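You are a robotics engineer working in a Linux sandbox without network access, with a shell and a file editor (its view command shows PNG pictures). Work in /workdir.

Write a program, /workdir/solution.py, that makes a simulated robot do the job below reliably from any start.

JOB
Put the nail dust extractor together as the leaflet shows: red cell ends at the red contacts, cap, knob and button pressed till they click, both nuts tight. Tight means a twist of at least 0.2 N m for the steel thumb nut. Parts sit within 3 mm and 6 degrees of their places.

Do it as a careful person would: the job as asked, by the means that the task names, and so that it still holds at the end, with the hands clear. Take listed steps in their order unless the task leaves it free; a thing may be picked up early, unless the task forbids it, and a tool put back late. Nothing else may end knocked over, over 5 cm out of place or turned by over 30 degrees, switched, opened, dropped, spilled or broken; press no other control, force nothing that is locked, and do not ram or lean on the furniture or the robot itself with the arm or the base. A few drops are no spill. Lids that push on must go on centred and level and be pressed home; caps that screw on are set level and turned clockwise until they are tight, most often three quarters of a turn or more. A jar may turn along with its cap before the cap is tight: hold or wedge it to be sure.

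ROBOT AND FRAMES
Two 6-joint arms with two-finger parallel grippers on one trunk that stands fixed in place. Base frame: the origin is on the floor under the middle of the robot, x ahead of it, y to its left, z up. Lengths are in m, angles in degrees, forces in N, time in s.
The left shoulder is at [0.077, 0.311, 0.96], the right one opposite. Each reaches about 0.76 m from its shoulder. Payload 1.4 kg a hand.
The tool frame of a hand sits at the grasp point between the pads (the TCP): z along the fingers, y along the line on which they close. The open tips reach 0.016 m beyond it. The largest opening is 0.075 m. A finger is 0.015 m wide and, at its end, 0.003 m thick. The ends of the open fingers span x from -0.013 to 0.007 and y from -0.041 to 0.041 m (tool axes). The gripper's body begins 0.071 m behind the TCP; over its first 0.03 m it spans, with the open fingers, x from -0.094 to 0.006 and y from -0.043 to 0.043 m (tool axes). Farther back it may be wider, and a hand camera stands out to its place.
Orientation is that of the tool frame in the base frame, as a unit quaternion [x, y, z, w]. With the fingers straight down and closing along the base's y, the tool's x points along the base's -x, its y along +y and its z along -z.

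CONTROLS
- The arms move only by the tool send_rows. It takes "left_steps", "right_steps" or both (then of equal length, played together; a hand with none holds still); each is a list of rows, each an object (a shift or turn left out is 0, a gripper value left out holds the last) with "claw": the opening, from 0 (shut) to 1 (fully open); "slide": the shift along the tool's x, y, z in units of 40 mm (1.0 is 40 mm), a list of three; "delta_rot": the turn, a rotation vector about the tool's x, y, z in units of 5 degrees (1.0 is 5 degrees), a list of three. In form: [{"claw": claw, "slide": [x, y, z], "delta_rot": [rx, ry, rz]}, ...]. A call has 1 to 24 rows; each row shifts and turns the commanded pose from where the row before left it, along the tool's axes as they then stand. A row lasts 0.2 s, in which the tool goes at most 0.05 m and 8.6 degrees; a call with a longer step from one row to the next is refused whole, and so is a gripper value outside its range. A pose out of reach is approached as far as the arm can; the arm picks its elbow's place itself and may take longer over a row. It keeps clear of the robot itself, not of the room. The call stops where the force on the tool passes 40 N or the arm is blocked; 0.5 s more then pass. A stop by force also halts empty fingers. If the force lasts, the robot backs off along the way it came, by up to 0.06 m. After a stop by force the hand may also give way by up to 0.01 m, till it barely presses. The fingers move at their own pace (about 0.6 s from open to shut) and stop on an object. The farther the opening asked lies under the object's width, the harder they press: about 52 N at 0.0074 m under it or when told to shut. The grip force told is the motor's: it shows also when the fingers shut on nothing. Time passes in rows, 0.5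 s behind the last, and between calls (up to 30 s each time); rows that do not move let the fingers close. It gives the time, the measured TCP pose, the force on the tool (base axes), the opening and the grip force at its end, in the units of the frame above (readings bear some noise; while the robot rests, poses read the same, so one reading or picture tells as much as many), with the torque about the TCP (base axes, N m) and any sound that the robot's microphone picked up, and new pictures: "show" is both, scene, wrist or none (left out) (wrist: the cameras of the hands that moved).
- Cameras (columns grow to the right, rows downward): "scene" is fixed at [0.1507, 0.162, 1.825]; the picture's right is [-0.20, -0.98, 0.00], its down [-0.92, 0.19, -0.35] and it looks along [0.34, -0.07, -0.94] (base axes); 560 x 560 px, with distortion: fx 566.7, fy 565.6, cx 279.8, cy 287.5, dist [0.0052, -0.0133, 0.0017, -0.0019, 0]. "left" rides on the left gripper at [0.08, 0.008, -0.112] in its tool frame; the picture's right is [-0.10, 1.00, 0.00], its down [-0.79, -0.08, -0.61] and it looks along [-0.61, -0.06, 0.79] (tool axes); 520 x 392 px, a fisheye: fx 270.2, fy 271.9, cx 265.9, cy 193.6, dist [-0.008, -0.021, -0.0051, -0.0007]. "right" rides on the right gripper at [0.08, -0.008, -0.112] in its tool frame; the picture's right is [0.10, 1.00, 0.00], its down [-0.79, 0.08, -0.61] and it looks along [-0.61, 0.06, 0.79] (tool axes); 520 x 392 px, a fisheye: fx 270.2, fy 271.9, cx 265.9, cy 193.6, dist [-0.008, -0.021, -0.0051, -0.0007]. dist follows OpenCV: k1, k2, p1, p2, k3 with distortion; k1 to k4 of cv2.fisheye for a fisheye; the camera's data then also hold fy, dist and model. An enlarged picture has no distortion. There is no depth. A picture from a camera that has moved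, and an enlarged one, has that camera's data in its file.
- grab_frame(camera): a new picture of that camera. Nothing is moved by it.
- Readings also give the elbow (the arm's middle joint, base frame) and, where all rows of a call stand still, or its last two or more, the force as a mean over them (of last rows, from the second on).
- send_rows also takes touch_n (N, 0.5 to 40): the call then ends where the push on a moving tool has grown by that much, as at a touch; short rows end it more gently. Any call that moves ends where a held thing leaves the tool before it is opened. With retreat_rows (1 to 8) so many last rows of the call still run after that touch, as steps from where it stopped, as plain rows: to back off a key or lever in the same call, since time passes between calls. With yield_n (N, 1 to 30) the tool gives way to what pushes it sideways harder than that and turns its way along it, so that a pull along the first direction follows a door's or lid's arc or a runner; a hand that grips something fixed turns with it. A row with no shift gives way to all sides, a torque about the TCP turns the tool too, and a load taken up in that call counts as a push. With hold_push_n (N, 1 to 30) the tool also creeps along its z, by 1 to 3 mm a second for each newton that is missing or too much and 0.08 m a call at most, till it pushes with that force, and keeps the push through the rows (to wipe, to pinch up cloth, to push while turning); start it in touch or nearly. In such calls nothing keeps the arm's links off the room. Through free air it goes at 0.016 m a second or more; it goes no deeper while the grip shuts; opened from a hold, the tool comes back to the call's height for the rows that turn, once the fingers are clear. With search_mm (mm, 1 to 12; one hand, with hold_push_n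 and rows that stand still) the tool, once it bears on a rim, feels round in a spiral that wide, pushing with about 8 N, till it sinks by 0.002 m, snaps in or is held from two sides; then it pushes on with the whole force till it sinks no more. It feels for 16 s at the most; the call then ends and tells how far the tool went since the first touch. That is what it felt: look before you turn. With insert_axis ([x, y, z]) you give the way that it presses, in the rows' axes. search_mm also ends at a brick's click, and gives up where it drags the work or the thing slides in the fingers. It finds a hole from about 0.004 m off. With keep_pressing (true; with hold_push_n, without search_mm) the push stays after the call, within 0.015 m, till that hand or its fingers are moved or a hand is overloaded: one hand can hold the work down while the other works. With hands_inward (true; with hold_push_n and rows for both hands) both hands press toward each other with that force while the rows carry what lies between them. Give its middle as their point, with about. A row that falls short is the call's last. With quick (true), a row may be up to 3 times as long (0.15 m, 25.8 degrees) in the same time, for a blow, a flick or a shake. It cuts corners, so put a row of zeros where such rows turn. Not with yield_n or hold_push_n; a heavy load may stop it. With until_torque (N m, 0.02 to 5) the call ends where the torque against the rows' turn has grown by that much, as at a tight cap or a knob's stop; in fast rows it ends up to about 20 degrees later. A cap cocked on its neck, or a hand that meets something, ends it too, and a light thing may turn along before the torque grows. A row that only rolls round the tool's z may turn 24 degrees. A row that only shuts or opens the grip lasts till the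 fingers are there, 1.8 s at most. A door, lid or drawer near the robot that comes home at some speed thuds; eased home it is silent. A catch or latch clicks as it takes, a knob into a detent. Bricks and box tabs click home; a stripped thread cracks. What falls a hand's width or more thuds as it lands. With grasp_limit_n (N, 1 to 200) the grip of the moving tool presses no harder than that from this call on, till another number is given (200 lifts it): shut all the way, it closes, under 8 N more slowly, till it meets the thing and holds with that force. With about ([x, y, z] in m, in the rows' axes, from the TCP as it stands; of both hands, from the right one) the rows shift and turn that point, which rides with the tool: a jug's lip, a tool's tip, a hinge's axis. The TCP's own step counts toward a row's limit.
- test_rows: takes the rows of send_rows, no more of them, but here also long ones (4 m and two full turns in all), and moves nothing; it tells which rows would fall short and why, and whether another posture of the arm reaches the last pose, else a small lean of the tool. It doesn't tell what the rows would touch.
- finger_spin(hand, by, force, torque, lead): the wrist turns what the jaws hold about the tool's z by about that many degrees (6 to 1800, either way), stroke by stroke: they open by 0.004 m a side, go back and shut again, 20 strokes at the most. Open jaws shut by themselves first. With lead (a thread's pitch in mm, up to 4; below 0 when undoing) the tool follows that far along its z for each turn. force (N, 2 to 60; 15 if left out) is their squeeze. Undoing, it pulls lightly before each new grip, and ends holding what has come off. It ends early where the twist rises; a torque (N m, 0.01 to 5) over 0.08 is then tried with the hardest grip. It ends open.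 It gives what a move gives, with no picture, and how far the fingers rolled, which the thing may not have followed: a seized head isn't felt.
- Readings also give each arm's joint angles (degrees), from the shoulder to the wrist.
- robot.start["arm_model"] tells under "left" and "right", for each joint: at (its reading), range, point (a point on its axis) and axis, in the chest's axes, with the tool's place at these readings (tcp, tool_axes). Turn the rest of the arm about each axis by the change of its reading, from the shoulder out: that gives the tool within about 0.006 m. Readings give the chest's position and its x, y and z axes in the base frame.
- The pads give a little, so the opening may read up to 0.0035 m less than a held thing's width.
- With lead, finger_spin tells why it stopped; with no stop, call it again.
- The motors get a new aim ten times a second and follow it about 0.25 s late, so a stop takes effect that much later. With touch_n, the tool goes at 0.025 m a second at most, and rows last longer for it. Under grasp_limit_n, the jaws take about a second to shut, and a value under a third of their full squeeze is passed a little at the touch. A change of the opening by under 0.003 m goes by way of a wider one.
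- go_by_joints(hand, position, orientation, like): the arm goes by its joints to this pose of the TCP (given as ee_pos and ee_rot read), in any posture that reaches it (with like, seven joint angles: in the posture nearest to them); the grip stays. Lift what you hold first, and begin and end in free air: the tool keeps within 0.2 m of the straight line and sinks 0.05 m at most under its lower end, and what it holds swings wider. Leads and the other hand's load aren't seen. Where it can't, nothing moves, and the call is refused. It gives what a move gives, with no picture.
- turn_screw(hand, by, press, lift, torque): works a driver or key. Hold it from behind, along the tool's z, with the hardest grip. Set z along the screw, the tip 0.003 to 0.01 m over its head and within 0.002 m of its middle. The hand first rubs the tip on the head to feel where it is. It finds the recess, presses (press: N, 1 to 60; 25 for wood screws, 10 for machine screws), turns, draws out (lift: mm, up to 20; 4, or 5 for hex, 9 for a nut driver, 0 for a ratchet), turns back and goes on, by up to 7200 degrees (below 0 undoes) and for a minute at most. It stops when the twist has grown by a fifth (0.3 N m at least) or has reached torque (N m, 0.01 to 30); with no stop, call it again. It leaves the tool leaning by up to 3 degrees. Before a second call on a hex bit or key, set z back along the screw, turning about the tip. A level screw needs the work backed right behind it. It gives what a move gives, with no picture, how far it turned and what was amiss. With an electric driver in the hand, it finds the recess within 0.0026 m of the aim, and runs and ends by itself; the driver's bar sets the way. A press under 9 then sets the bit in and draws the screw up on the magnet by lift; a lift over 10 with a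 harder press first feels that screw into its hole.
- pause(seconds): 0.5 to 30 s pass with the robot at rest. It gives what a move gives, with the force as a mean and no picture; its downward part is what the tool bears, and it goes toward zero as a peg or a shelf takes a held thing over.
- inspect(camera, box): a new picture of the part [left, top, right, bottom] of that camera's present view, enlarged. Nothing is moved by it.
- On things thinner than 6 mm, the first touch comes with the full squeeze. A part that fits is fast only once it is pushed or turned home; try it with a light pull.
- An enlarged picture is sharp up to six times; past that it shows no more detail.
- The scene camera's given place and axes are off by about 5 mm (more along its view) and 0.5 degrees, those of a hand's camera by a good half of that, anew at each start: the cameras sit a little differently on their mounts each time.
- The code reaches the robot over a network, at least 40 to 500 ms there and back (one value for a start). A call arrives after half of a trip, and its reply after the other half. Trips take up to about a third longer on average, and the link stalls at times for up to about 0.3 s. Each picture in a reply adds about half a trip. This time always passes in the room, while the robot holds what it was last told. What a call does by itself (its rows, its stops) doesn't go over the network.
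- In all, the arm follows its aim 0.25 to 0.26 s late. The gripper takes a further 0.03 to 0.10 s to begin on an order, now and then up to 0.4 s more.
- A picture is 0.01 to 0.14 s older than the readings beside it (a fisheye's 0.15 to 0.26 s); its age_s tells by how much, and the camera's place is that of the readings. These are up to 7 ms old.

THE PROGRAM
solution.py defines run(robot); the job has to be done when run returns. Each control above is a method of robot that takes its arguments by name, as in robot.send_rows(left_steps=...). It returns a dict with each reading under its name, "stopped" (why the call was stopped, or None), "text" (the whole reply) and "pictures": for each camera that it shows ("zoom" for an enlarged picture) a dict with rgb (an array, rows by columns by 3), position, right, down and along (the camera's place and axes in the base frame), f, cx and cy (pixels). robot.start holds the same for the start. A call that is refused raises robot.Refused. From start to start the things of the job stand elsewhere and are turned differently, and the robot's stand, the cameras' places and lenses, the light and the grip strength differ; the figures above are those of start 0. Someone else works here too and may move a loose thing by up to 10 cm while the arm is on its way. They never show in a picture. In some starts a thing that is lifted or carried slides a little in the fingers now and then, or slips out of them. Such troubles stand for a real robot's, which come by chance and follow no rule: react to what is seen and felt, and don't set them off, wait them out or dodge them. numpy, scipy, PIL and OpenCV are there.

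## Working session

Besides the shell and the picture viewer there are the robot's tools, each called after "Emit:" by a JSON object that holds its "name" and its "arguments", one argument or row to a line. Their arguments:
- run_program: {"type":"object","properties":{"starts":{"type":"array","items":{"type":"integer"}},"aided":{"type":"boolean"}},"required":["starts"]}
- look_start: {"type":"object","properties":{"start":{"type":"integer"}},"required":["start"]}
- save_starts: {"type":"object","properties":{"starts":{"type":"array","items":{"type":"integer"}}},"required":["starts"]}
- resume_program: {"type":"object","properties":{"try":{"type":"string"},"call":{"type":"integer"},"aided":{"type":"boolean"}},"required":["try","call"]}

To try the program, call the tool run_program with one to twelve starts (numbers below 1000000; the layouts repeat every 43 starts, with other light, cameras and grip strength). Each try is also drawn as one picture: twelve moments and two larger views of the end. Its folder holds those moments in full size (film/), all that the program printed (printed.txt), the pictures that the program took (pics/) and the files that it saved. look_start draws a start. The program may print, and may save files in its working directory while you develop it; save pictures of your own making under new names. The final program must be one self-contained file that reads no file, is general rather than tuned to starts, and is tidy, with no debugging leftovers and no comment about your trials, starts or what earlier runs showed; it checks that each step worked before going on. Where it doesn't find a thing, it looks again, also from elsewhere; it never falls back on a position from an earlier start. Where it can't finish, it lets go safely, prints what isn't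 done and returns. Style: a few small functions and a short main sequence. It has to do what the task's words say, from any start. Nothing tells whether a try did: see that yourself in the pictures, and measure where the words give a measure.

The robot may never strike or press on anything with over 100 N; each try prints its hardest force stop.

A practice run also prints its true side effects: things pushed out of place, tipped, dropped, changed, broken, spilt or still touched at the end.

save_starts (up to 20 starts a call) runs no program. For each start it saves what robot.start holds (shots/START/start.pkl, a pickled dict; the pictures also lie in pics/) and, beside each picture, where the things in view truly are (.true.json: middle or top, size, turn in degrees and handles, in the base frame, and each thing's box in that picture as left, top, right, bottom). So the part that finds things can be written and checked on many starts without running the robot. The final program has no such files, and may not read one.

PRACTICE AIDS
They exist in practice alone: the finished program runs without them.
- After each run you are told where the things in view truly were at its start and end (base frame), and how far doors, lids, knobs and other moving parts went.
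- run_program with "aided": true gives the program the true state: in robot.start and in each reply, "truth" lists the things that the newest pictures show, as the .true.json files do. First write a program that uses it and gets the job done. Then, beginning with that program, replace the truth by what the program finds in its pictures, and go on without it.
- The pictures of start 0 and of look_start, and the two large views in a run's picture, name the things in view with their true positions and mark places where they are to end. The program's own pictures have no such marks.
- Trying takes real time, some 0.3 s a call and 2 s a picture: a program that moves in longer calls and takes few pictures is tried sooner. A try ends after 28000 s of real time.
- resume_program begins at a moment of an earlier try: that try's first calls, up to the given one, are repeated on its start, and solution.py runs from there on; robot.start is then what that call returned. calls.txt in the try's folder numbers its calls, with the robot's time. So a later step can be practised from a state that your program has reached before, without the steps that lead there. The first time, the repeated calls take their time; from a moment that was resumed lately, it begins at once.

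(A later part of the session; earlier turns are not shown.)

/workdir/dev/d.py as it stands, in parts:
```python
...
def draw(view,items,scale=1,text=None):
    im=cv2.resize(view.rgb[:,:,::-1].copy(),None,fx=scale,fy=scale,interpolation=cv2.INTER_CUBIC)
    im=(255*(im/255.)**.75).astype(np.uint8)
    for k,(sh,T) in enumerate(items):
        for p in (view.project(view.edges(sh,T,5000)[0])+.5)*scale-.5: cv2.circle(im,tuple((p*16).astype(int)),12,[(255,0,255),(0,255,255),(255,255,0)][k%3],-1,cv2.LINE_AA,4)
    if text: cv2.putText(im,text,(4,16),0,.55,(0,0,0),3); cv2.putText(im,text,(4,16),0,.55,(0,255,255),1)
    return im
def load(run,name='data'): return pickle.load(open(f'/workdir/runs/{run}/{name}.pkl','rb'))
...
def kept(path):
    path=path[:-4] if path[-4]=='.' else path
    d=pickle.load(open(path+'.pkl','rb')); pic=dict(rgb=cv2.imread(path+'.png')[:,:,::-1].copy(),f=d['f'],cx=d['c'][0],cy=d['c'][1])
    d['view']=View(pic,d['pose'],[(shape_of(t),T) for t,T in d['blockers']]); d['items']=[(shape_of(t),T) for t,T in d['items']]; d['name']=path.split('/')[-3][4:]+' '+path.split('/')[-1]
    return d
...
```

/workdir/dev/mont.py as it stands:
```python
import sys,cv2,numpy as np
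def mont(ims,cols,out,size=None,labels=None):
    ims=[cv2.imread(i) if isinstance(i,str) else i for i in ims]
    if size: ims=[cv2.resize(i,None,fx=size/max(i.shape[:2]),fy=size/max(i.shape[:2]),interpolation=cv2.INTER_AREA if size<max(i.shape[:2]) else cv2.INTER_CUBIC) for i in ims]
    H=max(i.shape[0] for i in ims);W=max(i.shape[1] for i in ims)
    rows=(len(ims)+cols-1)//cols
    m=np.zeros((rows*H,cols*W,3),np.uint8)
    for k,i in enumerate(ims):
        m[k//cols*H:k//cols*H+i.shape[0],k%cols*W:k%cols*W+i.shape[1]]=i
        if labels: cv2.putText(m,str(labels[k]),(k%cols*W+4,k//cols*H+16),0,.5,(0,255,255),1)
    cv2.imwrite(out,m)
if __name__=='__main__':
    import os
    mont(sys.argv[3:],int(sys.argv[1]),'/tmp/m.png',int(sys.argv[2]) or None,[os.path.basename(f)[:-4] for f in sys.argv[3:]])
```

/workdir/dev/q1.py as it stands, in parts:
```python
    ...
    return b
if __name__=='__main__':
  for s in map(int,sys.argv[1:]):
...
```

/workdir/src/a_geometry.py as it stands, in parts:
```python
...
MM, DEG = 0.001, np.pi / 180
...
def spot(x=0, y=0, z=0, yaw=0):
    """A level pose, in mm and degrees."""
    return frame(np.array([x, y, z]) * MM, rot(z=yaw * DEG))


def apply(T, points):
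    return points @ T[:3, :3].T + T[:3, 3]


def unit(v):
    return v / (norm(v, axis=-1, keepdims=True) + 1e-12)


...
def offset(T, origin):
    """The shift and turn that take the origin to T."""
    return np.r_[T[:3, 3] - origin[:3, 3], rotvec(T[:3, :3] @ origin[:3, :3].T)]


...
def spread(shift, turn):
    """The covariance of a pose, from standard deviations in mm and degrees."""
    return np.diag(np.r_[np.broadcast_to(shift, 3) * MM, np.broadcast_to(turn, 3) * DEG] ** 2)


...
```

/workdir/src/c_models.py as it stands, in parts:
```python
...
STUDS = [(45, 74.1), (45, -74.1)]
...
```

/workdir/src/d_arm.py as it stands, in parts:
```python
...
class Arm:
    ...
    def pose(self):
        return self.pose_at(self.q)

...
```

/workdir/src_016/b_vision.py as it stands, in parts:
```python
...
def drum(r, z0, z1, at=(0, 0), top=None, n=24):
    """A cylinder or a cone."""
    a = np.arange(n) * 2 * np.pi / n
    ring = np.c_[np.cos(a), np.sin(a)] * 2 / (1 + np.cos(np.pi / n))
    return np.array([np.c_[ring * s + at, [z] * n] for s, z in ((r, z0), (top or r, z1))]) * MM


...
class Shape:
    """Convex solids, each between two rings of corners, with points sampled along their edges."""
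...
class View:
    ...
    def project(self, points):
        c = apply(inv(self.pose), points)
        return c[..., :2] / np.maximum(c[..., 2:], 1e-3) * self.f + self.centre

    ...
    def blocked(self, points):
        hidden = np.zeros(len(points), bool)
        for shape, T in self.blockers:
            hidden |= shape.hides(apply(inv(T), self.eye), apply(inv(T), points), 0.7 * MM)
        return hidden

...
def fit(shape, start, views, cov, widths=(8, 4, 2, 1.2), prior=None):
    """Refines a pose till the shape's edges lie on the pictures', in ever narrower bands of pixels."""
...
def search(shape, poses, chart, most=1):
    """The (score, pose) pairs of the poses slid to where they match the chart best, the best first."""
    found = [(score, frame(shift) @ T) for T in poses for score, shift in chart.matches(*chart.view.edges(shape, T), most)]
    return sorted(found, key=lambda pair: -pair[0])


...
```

```bash
cd /workdir; cat src/i_nut.py src/z_main.py; cat cfg.py
```

```text
# ---------------------------------------------------------------- the nuts

Run = namedtuple("Run", "cost start opening span")


class Strokes(Holds):
    """The holds on a nut from which the hand can turn it clockwise."""

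    def runs(self, way):
        """The options for a way to hold it, with the degrees through which the hand can turn from there; the best first."""
        options, hold, runs = list(self.options(way)), hold_pose(self.kind, *way[1:]), []
        limit = min([cost for cost, _, _ in options], default=0) + 2.5
        turns = {round(yaw_of(inv(self.pose) @ option[1] @ inv(hold)) / DEG / 15) % ROUND: option
                 for option in options if option[0] < limit}
        for turn, (cost, T, opening) in turns.items():
            span = 15 * next(k for k in range(ROUND) if k == 12 or (turn - k - 1) % ROUND not in turns)
            runs += [Run(cost + 120 / span, T, opening, span)] if span else []
        return sorted(runs, key=lambda run: run.cost)

    def best(self, way):
        if way not in self.known:
            self.known[way] = (self.runs(way) + [(np.inf, None, None)])[0][:3]
        return self.known[way]

    def longest(self):
        """The arm and the run that serve best for many strokes."""
        runs = [(run.span - 20 * run.cost - abs(way[2]) / 3, way[0], run)
                for way in sorted(self.ways, key=self.floor)[:20] for run in self.runs(way)]
        if not runs:
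            raise Trouble("a nut is out of reach")
        return max(runs, key=lambda run: run[0])[1:]


def arc(arm, start, centre, angle, pace=7):
    """Joint angles that turn the tool clockwise about an upright axis, by pace degrees a row, while it can follow."""
    poses = [frame(centre) @ spot(yaw=-yaw) @ frame(-centre) @ start for yaw in between(0, angle, int(abs(angle) / pace) + 1)]
    return [q for q, _ in takewhile(lambda joints: joints[1] > 2 * DEG, map(arm.joints, poses))]


def twist(arm, point, angle, torque, pace=7):
    """Turns the nut at a point of the tool, pushing it lightly down; True if it resists with that torque."""
    path = arc(arm, arm.pose, apply(arm.pose, point), angle, pace)
    aims = [aim - 3.5 * arm.rates(q, point)[2] / STIFFNESS for aim, q in zip(arm.lead(path), path)]
    before, moment = arm.pose @ frame(point), arm.reading[arm.side + "_moment"]  # dbg
    with suppress(Trouble):
        arm.play(aims + aims[-1:], until_torque=torque)
    resists = "torque" in (arm.halted or "")
    note("  twist", angle, len(path), resists, offset(arm.pose @ frame(point), before) * U, "M", moment, arm.reading[arm.side + "_moment"], "F", arm.reading[arm.side + "_contact_force"], arm.opening)  # dbg
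    arm.rest()
    return resists


def stroke(bench, arm, step, hold, span, firm):
    """Swings the open hand back, takes the nut afresh and turns it; True if it resists."""
    seat = bench.housing @ step.seat
    back = (yaw_of(seat @ hold @ inv(arm.pose)) / DEG + 60) % 360 - 60
    arm.follow(arc(arm, seat @ hold, seat[:3, 3], back)[::-1] + [arm.leaning(seat @ hold)] * 2)
    sight_housing(bench, arm, wide_view(bench, arm))
    note("stroke", firm, "hand", offset(arm.pose, bench.housing @ step.seat @ hold) * U)  # dbg
    arm.set_grip(0, grasp_limit_n=40 if firm else 20)
    if abs(arm.opening - 24.5) > 3:
        raise Trouble("the fingers have missed the nut")
    point = (inv(arm.pose) @ bench.housing @ step.seat)[:3, 3] * [1, 0, 1]
    return twist(arm, point, 20, 0.28, 1.2) if firm else twist(arm, point, span, 0.15)


def tighten(bench, step):
    """Turns a nut in light strokes till it resists; it is tight once it also withstands a slow, firm one."""
    note("===== tighten"); checkpoint(bench, step)  # dbg
    strokes = Strokes(bench, Part(NUT, step.seat), bench.housing @ step.seat, seated=True)
    arm, run = strokes.longest()
    note("plan strokes", arm.side, run.cost, run.span, "tilt", 180 - tilt_of(run.start) / DEG)  # dbg
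    hold, firm, afresh = inv(strokes.pose) @ run.start, False, True
    bench.make_room(arm)
    arm.set_grip(48)
    for _ in range(3200 // run.span + 10):
        try:
            if afresh:
                arm.travel(raised(bench.housing @ step.seat, 0.04) @ hold)
                arm.go(raised(study_housing(bench, arm) @ step.seat, 0.01) @ hold, 0.008)
            resists, afresh = stroke(bench, arm, step, hold, run.span, firm), False
        except Trouble as trouble:
            note("TROUBLE", trouble)  # dbg
            resists, afresh = False, True
        arm.set_grip(48, grasp_limit_n=200)
        if resists or afresh:
            arm.withdraw(0.05 if firm or afresh else 0.015)
        if resists and firm:
            return
        firm = resists
    raise Trouble("a nut does not get tight")
# ---------------------------------------------------------------- the job

def next_move(bench, step):
    """The handiest move that takes a part to the step's seat, or to where it can be taken there from."""
    parts, seat = [part for part in bench.loose if part.kind is step.kind], bench.housing @ step.seat
    parts = [part for part in parts if part.overlaps(*bench.assembly)] or parts
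    if not parts:
        return Plan(np.inf)
    if step.drop and norm(parts[0].place - seat[:3, 3]) < 0.015 and len(bench.mishaps) % 4 < 3:
        plan = plan_nudge(bench, parts[0], nearest_turn(step.kind, seat, parts[0].pose))
        if plan.cost < np.inf:
            return plan
    goal = (Strokes if step.kind is NUT else Holds)(bench, parts[0], raised(seat, step.drop * MM), seated=True)
    sources = [Holds(bench, part, part.pose) for part in parts]
    plan = min((plan_move(source, goal) for source in sources), key=lambda p: p.cost)
    if plan.cost > 6:
        plan = min([plan] + [plan_rest(source, goal) for source in sources], key=lambda p: p.cost)
    if plan.cost > 16 and goal.least < np.inf:
        plan = min([plan] + [plan_shove(bench, part) for part in parts], key=lambda p: p.cost)
    return plan


def carry_out(bench, plan, step):
    note("plan", step.kind.name, plan.arm.side, plan.action, "cost", plan.cost, "tilt", 180 - tilt_of(plan.hold) / DEG, plan.width, plan.opening, plan.release, (plan.arm.joints(plan.pick)[0] / DEG).round(), (plan.arm.joints(plan.put)[0] / DEG).round())  # dbg
    bench.make_room(plan.arm)
    if not close_in(bench, plan):
        return
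    if plan.action in ("shove", "nudge"):
        shove(plan)
    elif plan.action == "rest":
        pick_up(bench, plan)
        put_down(bench, plan, plan.put @ inv(plan.hold), plan.release)
    else:
        pick_up(bench, plan)
        insert(bench, plan, step)
        let_go(bench, plan, plan.release)
    if plan.action in ("seat", "nudge"):
        bench.mishaps.append(plan.way)
        check_seat(bench, plan, step)


def recover(bench, plan):
    """After a mishap the part goes back to where it lay, if it is still in the hand."""
    arm = plan.arm
    bench.mishaps.append(plan.way)
    for _ in range(3):
        with suppress(Trouble):
            arm.send([{}] * 2)
            if arm.held is None or arm.opening < plan.width / 2:
                arm.held = None
                arm.set_grip(max(plan.opening, arm.opening))
                return arm.withdraw(0.05)
            arm.withdraw(0.03)
            return put_down(bench, plan, plan.part.pose, plan.opening)
    raise Trouble(f"the {arm.side} arm is stuck")


def fit_step(bench, step):
    """Finds, moves and checks a part till it sits in the step's seat."""
    note("=====", step.kind.name); checkpoint(bench, step)  # dbg
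    bench.mishaps, surveys = [], bench.surveys
    for _ in range(16):
        plan = next_move(bench, step)
        if plan.cost == np.inf and bench.surveys > surveys + 2:
            raise Trouble(f"no {step.kind.name} is found within reach")
        try:
            take_stock(bench) if plan.cost == np.inf else carry_out(bench, plan, step)
        except Trouble as trouble:
            note("TROUBLE", trouble)  # dbg
            if plan.arm is None:
                raise
            recover(bench, plan)
        if step in bench.placed:
            return
    raise Trouble(f"the {step.kind.name} could not be fitted")


def run(robot):
    LOG["robot"] = robot  # dbg
    try:  # dbg
        bench = resumed(robot)  # dbg
        if bench is None:  # dbg
            bench = Bench(robot)
            set_up(bench)
        for step in STEPS:
            if wanted(step):
                try:
                    if step not in bench.placed: fit_step(bench, step)  # dbg
                    if step.kind is NUT and step not in bench.__dict__.setdefault("tight", []): tighten(bench, step); bench.tight.append(step)  # dbg
                except Trouble as t: note("GIVEN UP", t); break  # dbg
        note("DONE")  # dbg
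    except SystemExit: pass  # dbg
    except Exception: import traceback; note(traceback.format_exc()[-1500:]); print("EXC")  # dbg
{"minutes": 15, "not_after": 1798004681}
```

```bash
cd /workdir; echo '{"minutes": 75}' > cfg.py; cat dev/at.py dev/d.py dev/L.sh dev/ms.py; ls runs | tail -30
```

```text
from d import *
import re
# at.py cols size run:callfrom-callto[:regex] ...
ims=[]
for a in sys.argv[3:]:
    run,rng,*pat=a.split(':'); lo,hi=map(int,(rng.split('-')*2)[:2])
    for l in open(f'/workdir/runs/{run}/log.txt'):
        m=re.match(r'(\d+)\|\d+ +kept (\S+)',l)
        if m and lo<=int(m[1])<=hi and re.search(pat[0] if pat else '.',m[2]):
            k=kept(f'/workdir/runs/{run}/{m[2]}'); ims.append(draw(k['view'],k['items'],1,run[9:]+' #'+m[1]+' '+m[2][10:]))
print(len(ims)); mont(ims[:24],int(sys.argv[1]),'/tmp/m.png',int(sys.argv[2]) or None)
import sys,pickle,time,json,glob; sys.path.insert(0,'/workdir'); sys.path.insert(0,'/workdir/dev')
from solution import *
from mont import mont
np.set_printoptions(precision=2,suppress=True,linewidth=200)
U=np.array([1e3]*3+[1/DEG]*3)
def draw(view,items,scale=1,text=None):
    im=cv2.resize(view.rgb[:,:,::-1].copy(),None,fx=scale,fy=scale,interpolation=cv2.INTER_CUBIC)
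    im=(255*(im/255.)**.75).astype(np.uint8)
    for k,(sh,T) in enumerate(items):
        for p in (view.project(view.edges(sh,T,5000)[0])+.5)*scale-.5: cv2.circle(im,tuple((p*16).astype(int)),12,[(255,0,255),(0,255,255),(255,255,0)][k%3],-1,cv2.LINE_AA,4)
    if text: cv2.putText(im,text,(4,16),0,.55,(0,0,0),3); cv2.putText(im,text,(4,16),0,.55,(0,255,255),1)
    return im
def load(run,name='data'): return pickle.load(open(f'/workdir/runs/{run}/{name}.pkl','rb'))
import solution as _S
_C={}
def _sol(x):
    k=(len(x),float(x[-1].sum()))
    if k not in _C: _C[k]=Shape(x); _C[k].tag='assembly'
    return _C[k]
def shape_of(tag):
    if tag is None: return None
    if isinstance(tag,tuple): return gripper_shape(tag[1]) if tag[0]=='gripper' else STEPS[tag[1]].guide if tag[0]=='guide' else _sol(tag[1])
    if tag in('mat','deck'): return MAT if tag=='mat' else DECK
    return {'housing':HOUSING,'fingers':OPEN_FINGERS}.get(tag) or [k for k in _S.KINDS if k.name==tag][0].shape
def kept(path):
    path=path[:-4] if path[-4]=='.' else path
    d=pickle.load(open(path+'.pkl','rb')); pic=dict(rgb=cv2.imread(path+'.png')[:,:,::-1].copy(),f=d['f'],cx=d['c'][0],cy=d['c'][1])
    d['view']=View(pic,d['pose'],[(shape_of(t),T) for t,T in d['blockers']]); d['items']=[(shape_of(t),T) for t,T in d['items']]; d['name']=path.split('/')[-3][4:]+' '+path.split('/')[-1]
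    return d
def views(run,pat='*'): return [kept(f) for f in sorted(glob.glob(f'/workdir/runs/{run}/views/{pat}.pkl'))]
def traces(run):
    f=open(f'/workdir/runs/{run}/trace.pkl','rb'); out=[]
    while True:
        try: out.append(pickle.load(f))
        except EOFError: return out
L () 
{ 
    grep -E "^[0-9]+\|" runs/$1/log.txt | awk -F'|' -v a=$2 -v b=$3 '$1>=a && $1<=b' | grep -vE "kept|follow|stock|mend|checkpoint|${4:-zzz}" | sed -E 's/^([0-9]+)\|[0-9]+ +/\1 /; s/ +/ /g; s/\[ /[/g; s/ sd \[.*//' | cut -c1-${W:-110}
}
"""ms.py batch: every first contact of a peck: own estimate of the miss, in sight axes (along, across), and the outcome"""
from d import *
import re
for d in sorted(glob.glob(f'/workdir/runs/{sys.argv[1]}_start*'),key=lambda d:int(d.split('start')[1])):
    L=[(int(m[1]),m[2]) for l in open(d+'/log.txt',errors='ignore') if (m:=re.match(r'(\d+)\|\d+ +(.*)',l))]
    vec=lambda t:np.array(t[t.index('[')+1:t.index(']')].split(),float)
    kind=None; out={}; state=0
    for i,(n,t) in enumerate(L):
        if t.startswith('====='): kind=t[6:9]+str(n)
        if t.startswith('kept') and t.endswith('_seat'): last=t.split()[1]; state=1
        if t.startswith('mend'): att=int(t.split()[1])
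        if state==1 and t.startswith('at ') and re.search(sys.argv[2],kind):
            state=0; p=pickle.load(open(f'{d}/{last}.pkl','rb')); a=unit((p['items'][1][1]-p['pose'])[:3,3]*[1,1,0]); v=vec(t)
            nxt=next((u for _,u in L[i:] if '_missed' in u or u.startswith(('check_seat','TROUBLE','====='))),'')
            out.setdefault(kind,[]).append('%.1f,%.1f,z%.0f%s'%(v[:3]@a,v[:3]@np.cross([0,0,1],a),v[2],'x' if 'missed' in nxt else ''))
    print(d.split('start')[1]+':',' | '.join(k+' '+' '.join(v) for k,v in out.items()))
017_start11
017_start12
017_start13
017_start3
017_start4
017_start6
017_start7
017_start8
017_start9
018_start0
018_start1
018_start10
018_start11
018_start2
018_start3
018_start4
018_start5
018_start6
018_start7
018_start8
018_start9
019_start12
019_start13
019_start14
019_start15
019_start16
019_start17
020_start0
020_start1
020_start2
```

```bash
cd /workdir/dev; python ms.py 017 'nut|was'; python at.py 4 400 '017_start11:0-9999:_seat$' '017_start13:0-9999:_seat$' | head -1; grep -n "===== \(washer\|nut\)" ../runs/017_start11/log.txt ../runs/017_start13/log.txt ../runs/017_start1/log.txt
```

```text
0: 
1: was586 -1.2,1.0,z22x -0.8,-0.0,z22x 1.7,0.2,z23x -2.6,0.1,z22x -0.2,1.0,z22x -0.3,-0.4,z22x 2.9,-0.0,z22x -3.4,0.2,z22x -0.8,-0.3,z19 | was833 0.2,0.4,z21x 0.2,-0.3,z20x 0.9,-0.8,z18 | nut935 0.2,-0.6,z13 | nut1122 -0.2,0.3,z11x -0.3,1.1,z11x 0.9,0.2,z12x -1.1,0.1,z12x -0.1,1.7,z12x -0.6,-0.5,z12x 1.3,0.8,z6
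3: was1037 -1.9,-0.5,z21x -0.0,-2.2,z21x 0.8,-1.1,z21 | was1124 0.3,-0.9,z22x -0.5,0.2,z14 | nut1196 -0.6,-1.1,z12x -0.7,0.4,z12x 1.8,1.2,z12x -2.7,-2.1,z12x 0.1,2.2,z12x -1.3,-1.6,z12x 2.6,1.2,z12
4: 
6: was1096 -0.3,0.7,z22x -0.1,-0.8,z21 | was1160 0.1,-0.9,z21x -0.3,0.4,z21x 0.3,-0.2,z18 | nut1239 -1.2,0.5,z12x -3.6,0.9,z12x -1.1,0.3,z12
7: was615 -0.4,0.1,z22 | was667 -0.9,0.9,z21x -1.9,1.2,z22x -0.0,-0.3,z16 | nut765 0.5,0.5,z13x -0.6,-1.0,z13x 1.2,0.5,z12x -1.2,0.8,z13x -0.4,1.3,z13x 0.4,-0.1,z13x 1.9,0.1,z11 | nut1073 0.0,-0.3,z13x -0.3,-0.3,z13x 1.3,1.2,z13
8: 
9: was645 -1.2,-0.6,z16x -1.4,-0.9,z18x -0.8,0.7,z17x -2.5,-0.2,z19x -0.7,-0.5,z19x -0.6,-1.3,z22x 2.8,-0.1,z22x -2.2,0.5,z23x -1.0,0.6,z15 | was921 -1.3,0.5,z19x -1.0,-0.2,z18 | nut996 -3.8,2.7,z12
10: 
11: was657 -1.4,-0.3,z16 -1.0,-0.2,z18 | was748 -0.2,-1.0,z21 | nut798 0.2,0.5,z12 | nut964 -0.5,0.5,z13x 0.0,1.2,z12
12: 
13: was596 0.1,0.1,z21 | was645 -2.0,1.4,z21x 0.1,0.4,z20 | nut733 -0.2,0.0,z12 | nut883 -0.8,0.5,z11x -0.9,0.9,z12x 0.6,0.8,z11
83
../runs/017_start11/log.txt:959:657|67 ===== washer
../runs/017_start11/log.txt:1099:748|77 ===== washer
../runs/017_start11/log.txt:1174:798|83 ===== nut
../runs/017_start11/log.txt:1330:964|100 ===== nut
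../runs/017_start13/log.txt:878:596|70 ===== washer
../runs/017_start13/log.txt:952:645|77 ===== washer
../runs/017_start13/log.txt:1070:733|101 ===== nut
../runs/017_start13/log.txt:1232:883|117 ===== nut
../runs/017_start1/log.txt:857:586|74 ===== washer
../runs/017_start1/log.txt:1235:833|89 ===== washer
../runs/017_start1/log.txt:1394:935|94 ===== nut
../runs/017_start1/log.txt:1578:1122|112 ===== nut
```

```bash
cd /workdir/dev; python at.py 4 480 '017_start1:586-700:_seat$' '017_start1:1122-1300:_seat$' >/dev/null; python - <<'E'
from d import *
import re
ims=[]
for run,lo,hi in (('017_start1',586,640),('017_start1',1122,1160),('017_start7',765,800),('017_start13',733,770),('017_start11',798,830),('017_start9',645,680),('017_start6',1239,1280),('017_start3',1196,1230)):
    for l in open(f'/workdir/runs/{run}/log.txt'):
        m=re.match(r'(\d+)\|\d+ +kept (\S+_seat)$',l)
        if m and lo<=int(m[1])<=hi:
            k=kept(f'/workdir/runs/{run}/{m[2]}'); ims.append(draw(k['view'],k['items'],1,run[9:]+' #'+m[1])); print(k['view'].rgb.shape,k['view'].f); break
mont(ims,4,'/tmp/m.png',480)
E
```

```text
(520, 520, 3) 1139.8
(520, 520, 3) 1085.5
(520, 520, 3) 1045.4
(520, 520, 3) 1183.6
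(520, 520, 3) 1028.0
```

View /tmp/m.png

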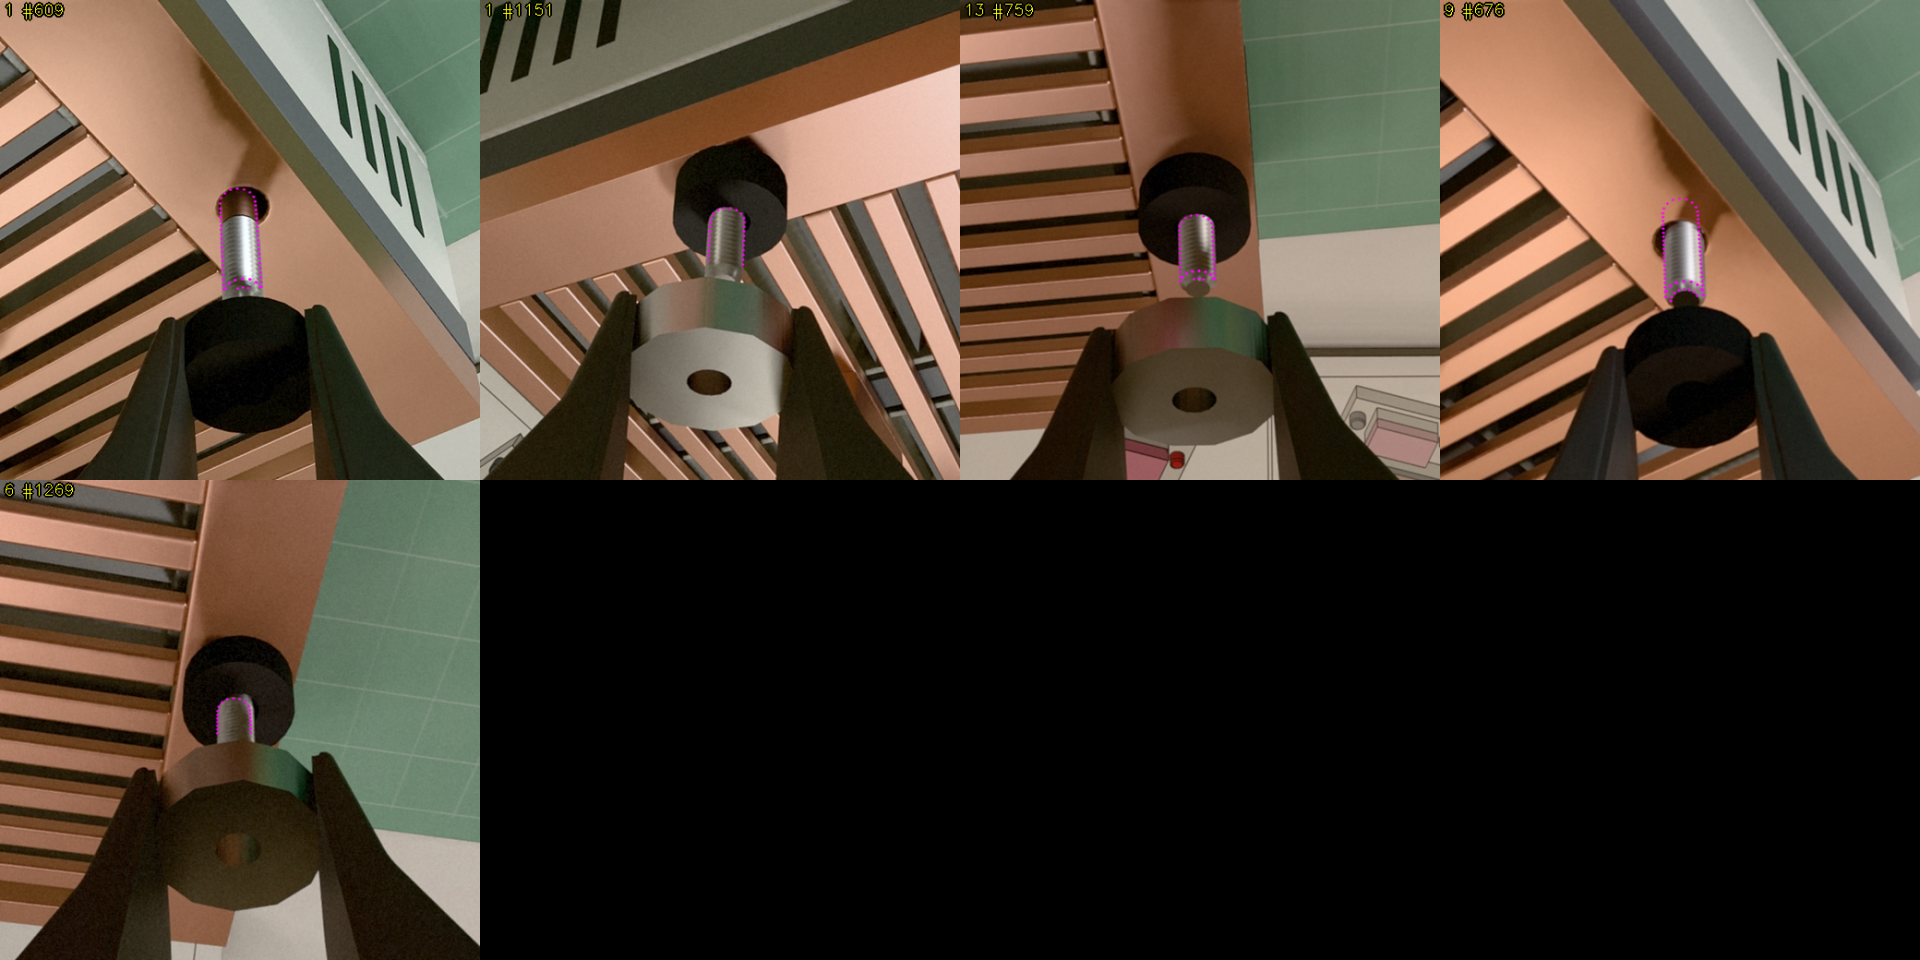

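```bash
cd /workdir/dev; cat > st.py <<'E'
from d import *
import re
def seats(pat='nut|was',batch='017'):
    for d in sorted(glob.glob(f'/workdir/runs/{batch}_start*'),key=lambda d:int(d.split('start')[1])):
        kind=''
        for l in open(d+'/log.txt',errors='ignore'):
            m=re.match(r'(\d+)\|\d+ +(.*)',l)
            if not m: continue
            if m[2].startswith('====='): kind=m[2][6:]
            if m[2].endswith('_seat_wide'): wide=m[2].split()[1]
            if m[2].endswith('_seat') and m[2].startswith('kept') and re.search(pat,kind): yield d,int(m[1]),kind,d+'/'+wide,d+'/'+m[2].split()[1]
if __name__=='__main__':
    ims=[]; last=None
    for d,n,kind,w,c in seats():
        if (d,kind)==last: continue
        k=kept(c); H=pickle.load(open(w+'.pkl','rb'))['items'][0][1]
        stud=min(STUDS,key=lambda s:norm(apply(H,np.array([*s,100])*MM)-k['items'][1][1][:3,3]))
        tip=apply(H,np.array([*stud,104.2])*MM)
        if k['view'].blocked(tip[None]+[0,0,.001])[0]: continue
        last=(d,kind)
        sh=Shape([drum(2.75,91,101.7,stud,n=16),drum(2.75,101.7,104.2,stud,1.6,16)],MM)
        im=draw(k['view'],[(sh,H)],4); u,v=(k['view'].project(tip)*4).astype(int)
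        im=im[max(v-290,0):v+110,u-200:u+200].copy(); cv2.putText(im,d.split('start')[1]+' #%d'%n,(4,16),0,.55,(0,255,255),1); ims.append(im)
    print(len(ims)); mont(ims[:15],5,'/tmp/m.png',380)
E
python st.py
```

```text
7
```

View /tmp/m.png

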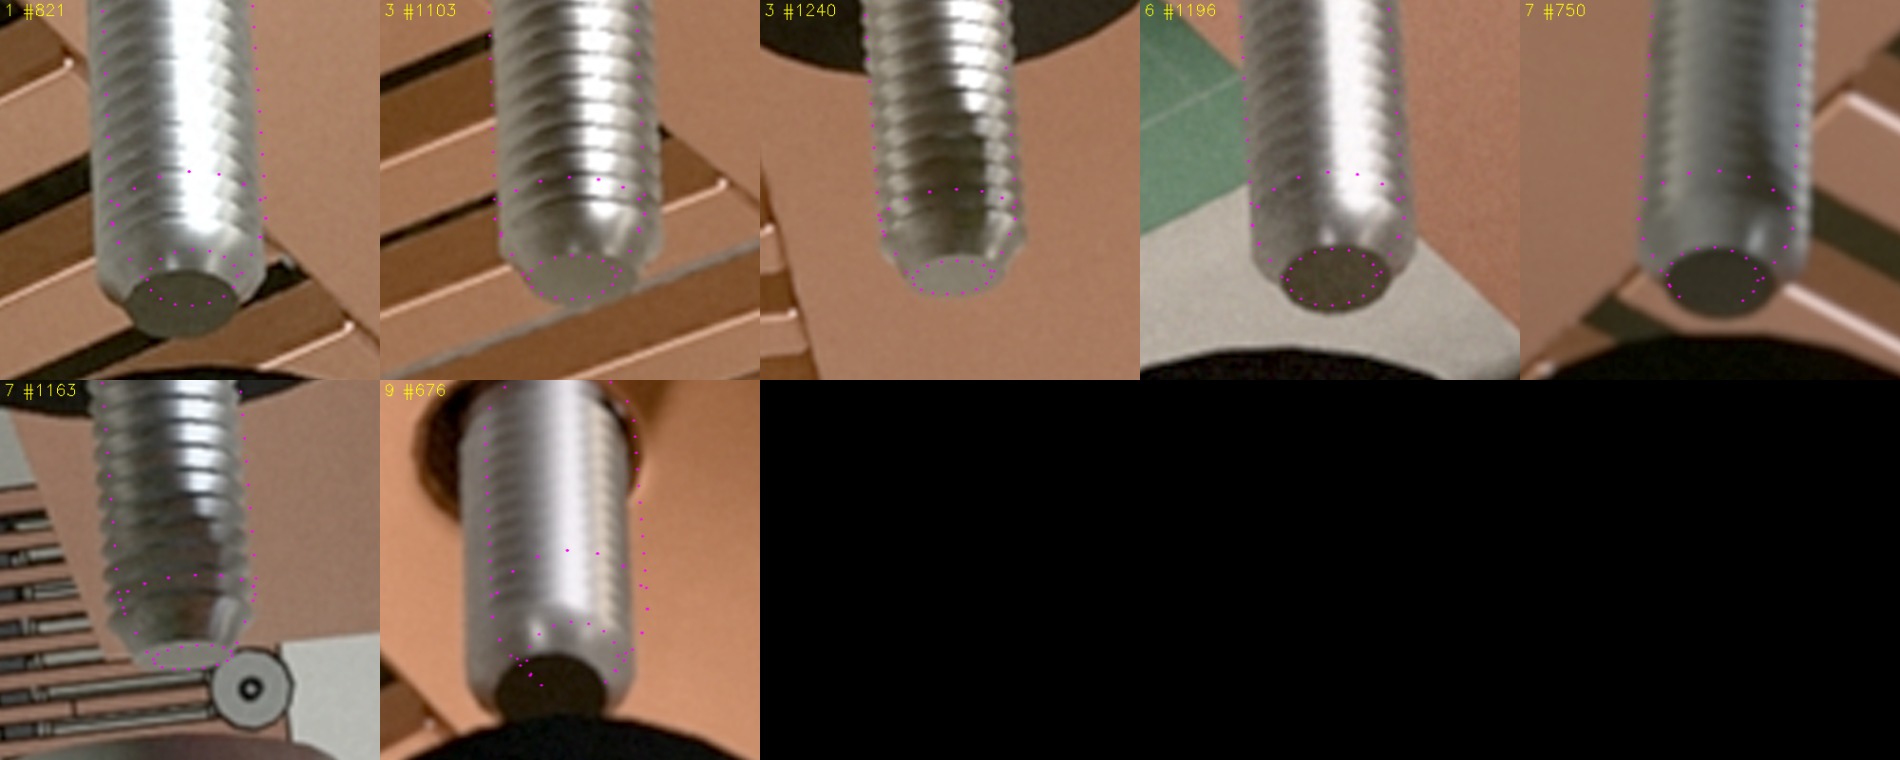

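```bash
cd /workdir/dev; cat > st2.py <<'E'
from st import *
out={}
for d,n,kind,w,c in seats():
    k=kept(c); H=pickle.load(open(w+'.pkl','rb'))['items'][0][1]
    stud=min(STUDS,key=lambda s:norm(apply(H,np.array([*s,100])*MM)-k['items'][1][1][:3,3]))
    sh=Shape([drum(2.85,93,102.7,stud,n=16),drum(2.85,102.7,104.2,stud,1.9,16)],MM)
    f=fit(sh,H,[k['view']],spread([.7,.7,.05],[.02,.02,.3]),(5,2.5,1.5)); S=spot(*stud,104)
    a=unit((H@S-k['pose'])[:3,3]*[1,1,0]); v=offset(f.pose@S,H@S)[:3]*1e3; o=offset(k['items'][0][1]@S,H@S)[:3]*1e3
    out.setdefault(d.split('start')[1]+kind[:3],[]).append([v@a,v@np.cross([0,0,1],a),o@a,o@np.cross([0,0,1],a)])
for k,v in out.items(): print(k,len(v),np.mean(v,0),np.std(v,0))
E
python st2.py; cd ..; . dev/L.sh; W=120 L 017_start1 1122 1330 'housing|seat|guide|TRUTH|TEXT|sink' | head -60
```

```text
1was 30 [ 0.21 -0.3  -0.24 -0.28] [0.6  0.22 0.69 0.24]
1nut 18 [ 0.04 -0.15 -1.38 -0.2 ] [0.37 0.14 0.52 0.21]
3was 13 [ 0.22  0.15 -0.46  0.15] [0.52 0.14 0.79 0.15]
3nut 16 [-0.34  0.05 -0.74 -0.02] [0.37 0.07 0.23 0.07]
6was 12 [ 0.3   0.12 -0.17  0.13] [0.37 0.3  0.65 0.3 ]
6nut 7 [-1.21 -0.38 -0.17 -0.57] [0.5  0.16 0.14 0.26]
7was 11 [ 0.27  0.06 -0.26  0.  ] [0.16 0.36 0.52 0.33]
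7nut 19 [ 0.05 -0.35 -1.14 -0.31] [0.21 0.04 0.26 0.07]
9was 26 [ 0.43 -0.6   0.74 -0.57] [0.78 0.36 0.77 0.47]
9nut 3 [ 0.06 -0.67 -0.46 -0.66] [0.21 0.48 0.34 0.46]
11was 9 [-0.07  0.64 -0.05  0.76] [0.18 0.64 0.55 0.55]
11nut 6 [-0.4   0.21 -0.05  0.15] [0.57 0.29 0.07 0.22]
13was 6 [-0.18 -0.02 -0.61 -0.05] [0.22 0.06 0.24 0.24]
13nut 7 [-1.1   0.1  -0.85  0.18] [1.41 0.3  0.08 0.3 ]
1122 ===== nut
1126 relocated nut 0.71 [-4.76 -3.58 4.1 -12.1 4.54 -0.1 ] z 744.15 tilt 0.47
1129 relocated nut 0.73 [0.37 0.57 0.09 0.43 -0.46 0. ] z 744.24 tilt 0.63
1131 check_place nut 0.68 [-0.59 0.69 0.09 0.28 -0.41 0. ] shown 1.00
1134 check_place nut 0.62 [0.06 0.81 -0.18 0.45 -0.49 0. ] shown 1.00
1142 settled [-1.12 -0.78 -1.17 0.44 0.32 -0.26]
1143 closed 23.10 25.50
1145 study_hold nut 0.58 [-0.23 0.13 -0.25 1.46 0.47 0. ] shown 0.79
1147 study_hold nut 0.55 [-0.11 -0.31 0.29 0.06 -0.05 0.11] shown 0.78
1157 at [-0.39 -0.06 11.41 -0.02 0.75 -0.05]
1158 push 5 [-0.49 -0.67 -1.53 -0.16 0.18 -0.04] [5.7, 1.9, 8.5]
1159 at [-0.44 0.16 11.4 -0.05 0.71 -0.04]
1160 twist 105 16 False [2.49 1.93 -1.06 0.47 -0.43 -104.65] M [0.01, -0.11, 0.01] [0.07, -0.09, 0.09] F [-11.9, -8.4, 0
1162 study_hold nut 0.58 [-0.66 0.58 0.64 0.1 0.18 0. ] shown 0.78
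1162 at [2.93 2.41 11.74 1.38 0.32 -105.01]
1163 at [2.93 2.41 11.74 1.38 0.32 -105.01]
1168 study_hold nut 0.56 [-0.35 -0.65 0.58 -0.01 0.06 -0. ] shown 0.78
1181 at [-1.09 0.23 11.17 -0.5 0.26 0.09]
1182 push 5 [-0.4 -0.88 -1.48 -0.19 0.19 -0.01] [0.7, 0.2, 6.6]
1183 at [-1. -0.25 11.14 -0.53 0.28 0.02]
1184 twist 105 16 False [1.33 3.47 -0.94 0.49 -0.26 -104.42] M [0.04, -0.11, -0.01] [0.12, -0.09, 0.05] F [-8.6, -5.9, 2
1186 study_hold nut 0.57 [-0.58 0.48 0.57 -0.07 0.16 0. ] shown 0.78
1186 at [1.59 3.54 11.54 0.64 0.44 -104.79]
1187 at [1.59 3.54 11.54 0.64 0.44 -104.79]
1192 study_hold nut 0.55 [-0.29 -0.71 -0.58 0.58 -0.67 -0.05] shown 0.78
1201 at [0.18 0.87 11.65 -0.22 0.42 0. ]
1202 push 5 [-0.57 -0.72 -1.4 -0.21 0.17 -0.01] [1.1, 1.0, 6.0]
1203 at [0.11 0.97 11.75 -0.28 0.38 0.07]
1204 twist 105 16 False [1.71 2.58 -0.94 0.48 -0.45 -104.79] M [0.02, -0.12, 0.01] [0.06, -0.08, 0.11] F [-13.3, -8.3, 0
1206 study_hold nut 0.58 [-0.23 0.15 0.33 -0.38 -0.03 -0. ] shown 0.79
1206 at [3.33 2.8 11.53 0.71 -0.3 -105.06]
1207 at [3.33 2.8 11.53 0.71 -0.3 -105.06]
1212 study_hold nut 0.56 [-0.45 -0.76 0.69 0.03 0.31 0. ] shown 0.79
1226 at [-0.56 -0.91 11.79 -0.56 0.01 0.06]
1227 push 5 [-0.42 -0.64 -1.57 -0.17 0.17 0.04] [-1.2, -0.1, 6.7]
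1228 at [-0.72 -0.9 11.69 -0.57 0.04 0.07]
1229 twist 105 16 False [1.13 3.91 -1.13 0.73 -0.36 -104.51] M [0.0, -0.08, 0.01] [0.06, -0.1, 0.06] F [-14.2, -7.8, 1.1
1231 study_hold nut 0.58 [-0.43 0.26 0.43 -0.22 0.13 0. ] shown 0.79
1231 at [1.54 2.94 11.73 0.45 0.07 -104.72]
1232 at [1.54 2.94 11.73 0.45 0.07 -104.72]
1237 study_hold nut 0.58 [-0.14 -0.3 0.35 0.22 -0.09 -0. ] shown 0.79
1256 at [-1.61 0.63 11.54 -0.25 0.25 0. ]
1257 push 5 [-0.42 -0.25 -1.48 -0.2 0.1 0.05] [-0.6, -0.2, 7.0]
1258 at [-1.45 0.53 11.55 -0.24 0.24 -0.01]
1259 twist 105 16 False [3.32 2.68 -1.02 0.69 -0.36 -104.7 ] M [0.0, -0.04, 0.01] [0.08, -0.07, 0.09] F [-12.1, -7.3, 0.
1261 study_hold nut 0.57 [-0.63 0.51 0.62 0.09 0.16 0. ] shown 0.79
1261 at [2.93 3.14 11.8 1.03 0.15 -105.09]
1262 at [2.93 3.14 11.8 1.03 0.15 -105.09]
1267 study_hold nut 0.57 [-0.22 -0.4 0.42 0.12 0.05 -0. ] shown 0.79
1280 at [0.2 -0.78 11.53 -0.59 0.05 0.03]
1281 push 5 [-0.34 -0.9 -1.6 -0.14 0.23 -0.09] [2.6, 1.6, 7.6]
1282 at [0.2 -1.26 11.37 -0.6 0.11 -0.05]
1283 twist 105 16 False [0.93 3.8 -1.25 0.35 -0.22 -104.64] M [0.06, -0.12, -0.02] [0.09, -0.07, 0.08] F [-13.2, -6.3, 1
1285 study_hold nut 0.58 [-0.59 0.42 0.58 -0.03 0.19 0. ] shown 0.79
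1285 at [2.01 2.65 11.43 0.18 0.51 -105.03]
1286 at [2.01 2.65 11.43 0.18 0.51 -105.03]
1291 study_hold nut 0.55 [-0.12 -0.3 0.34 0.2 -0.18 0. ] shown 0.79
1297 at [-0.16 1.51 6. -0.19 0.99 -0.01]
1298 push 5 [-0.06 -1.05 -4.22 -0.37 0.22 0.06] [-3.1, -1.8, 4.3]
1299 at [0.27 1.04 3.24 -0.39 1.04 0.03]
```

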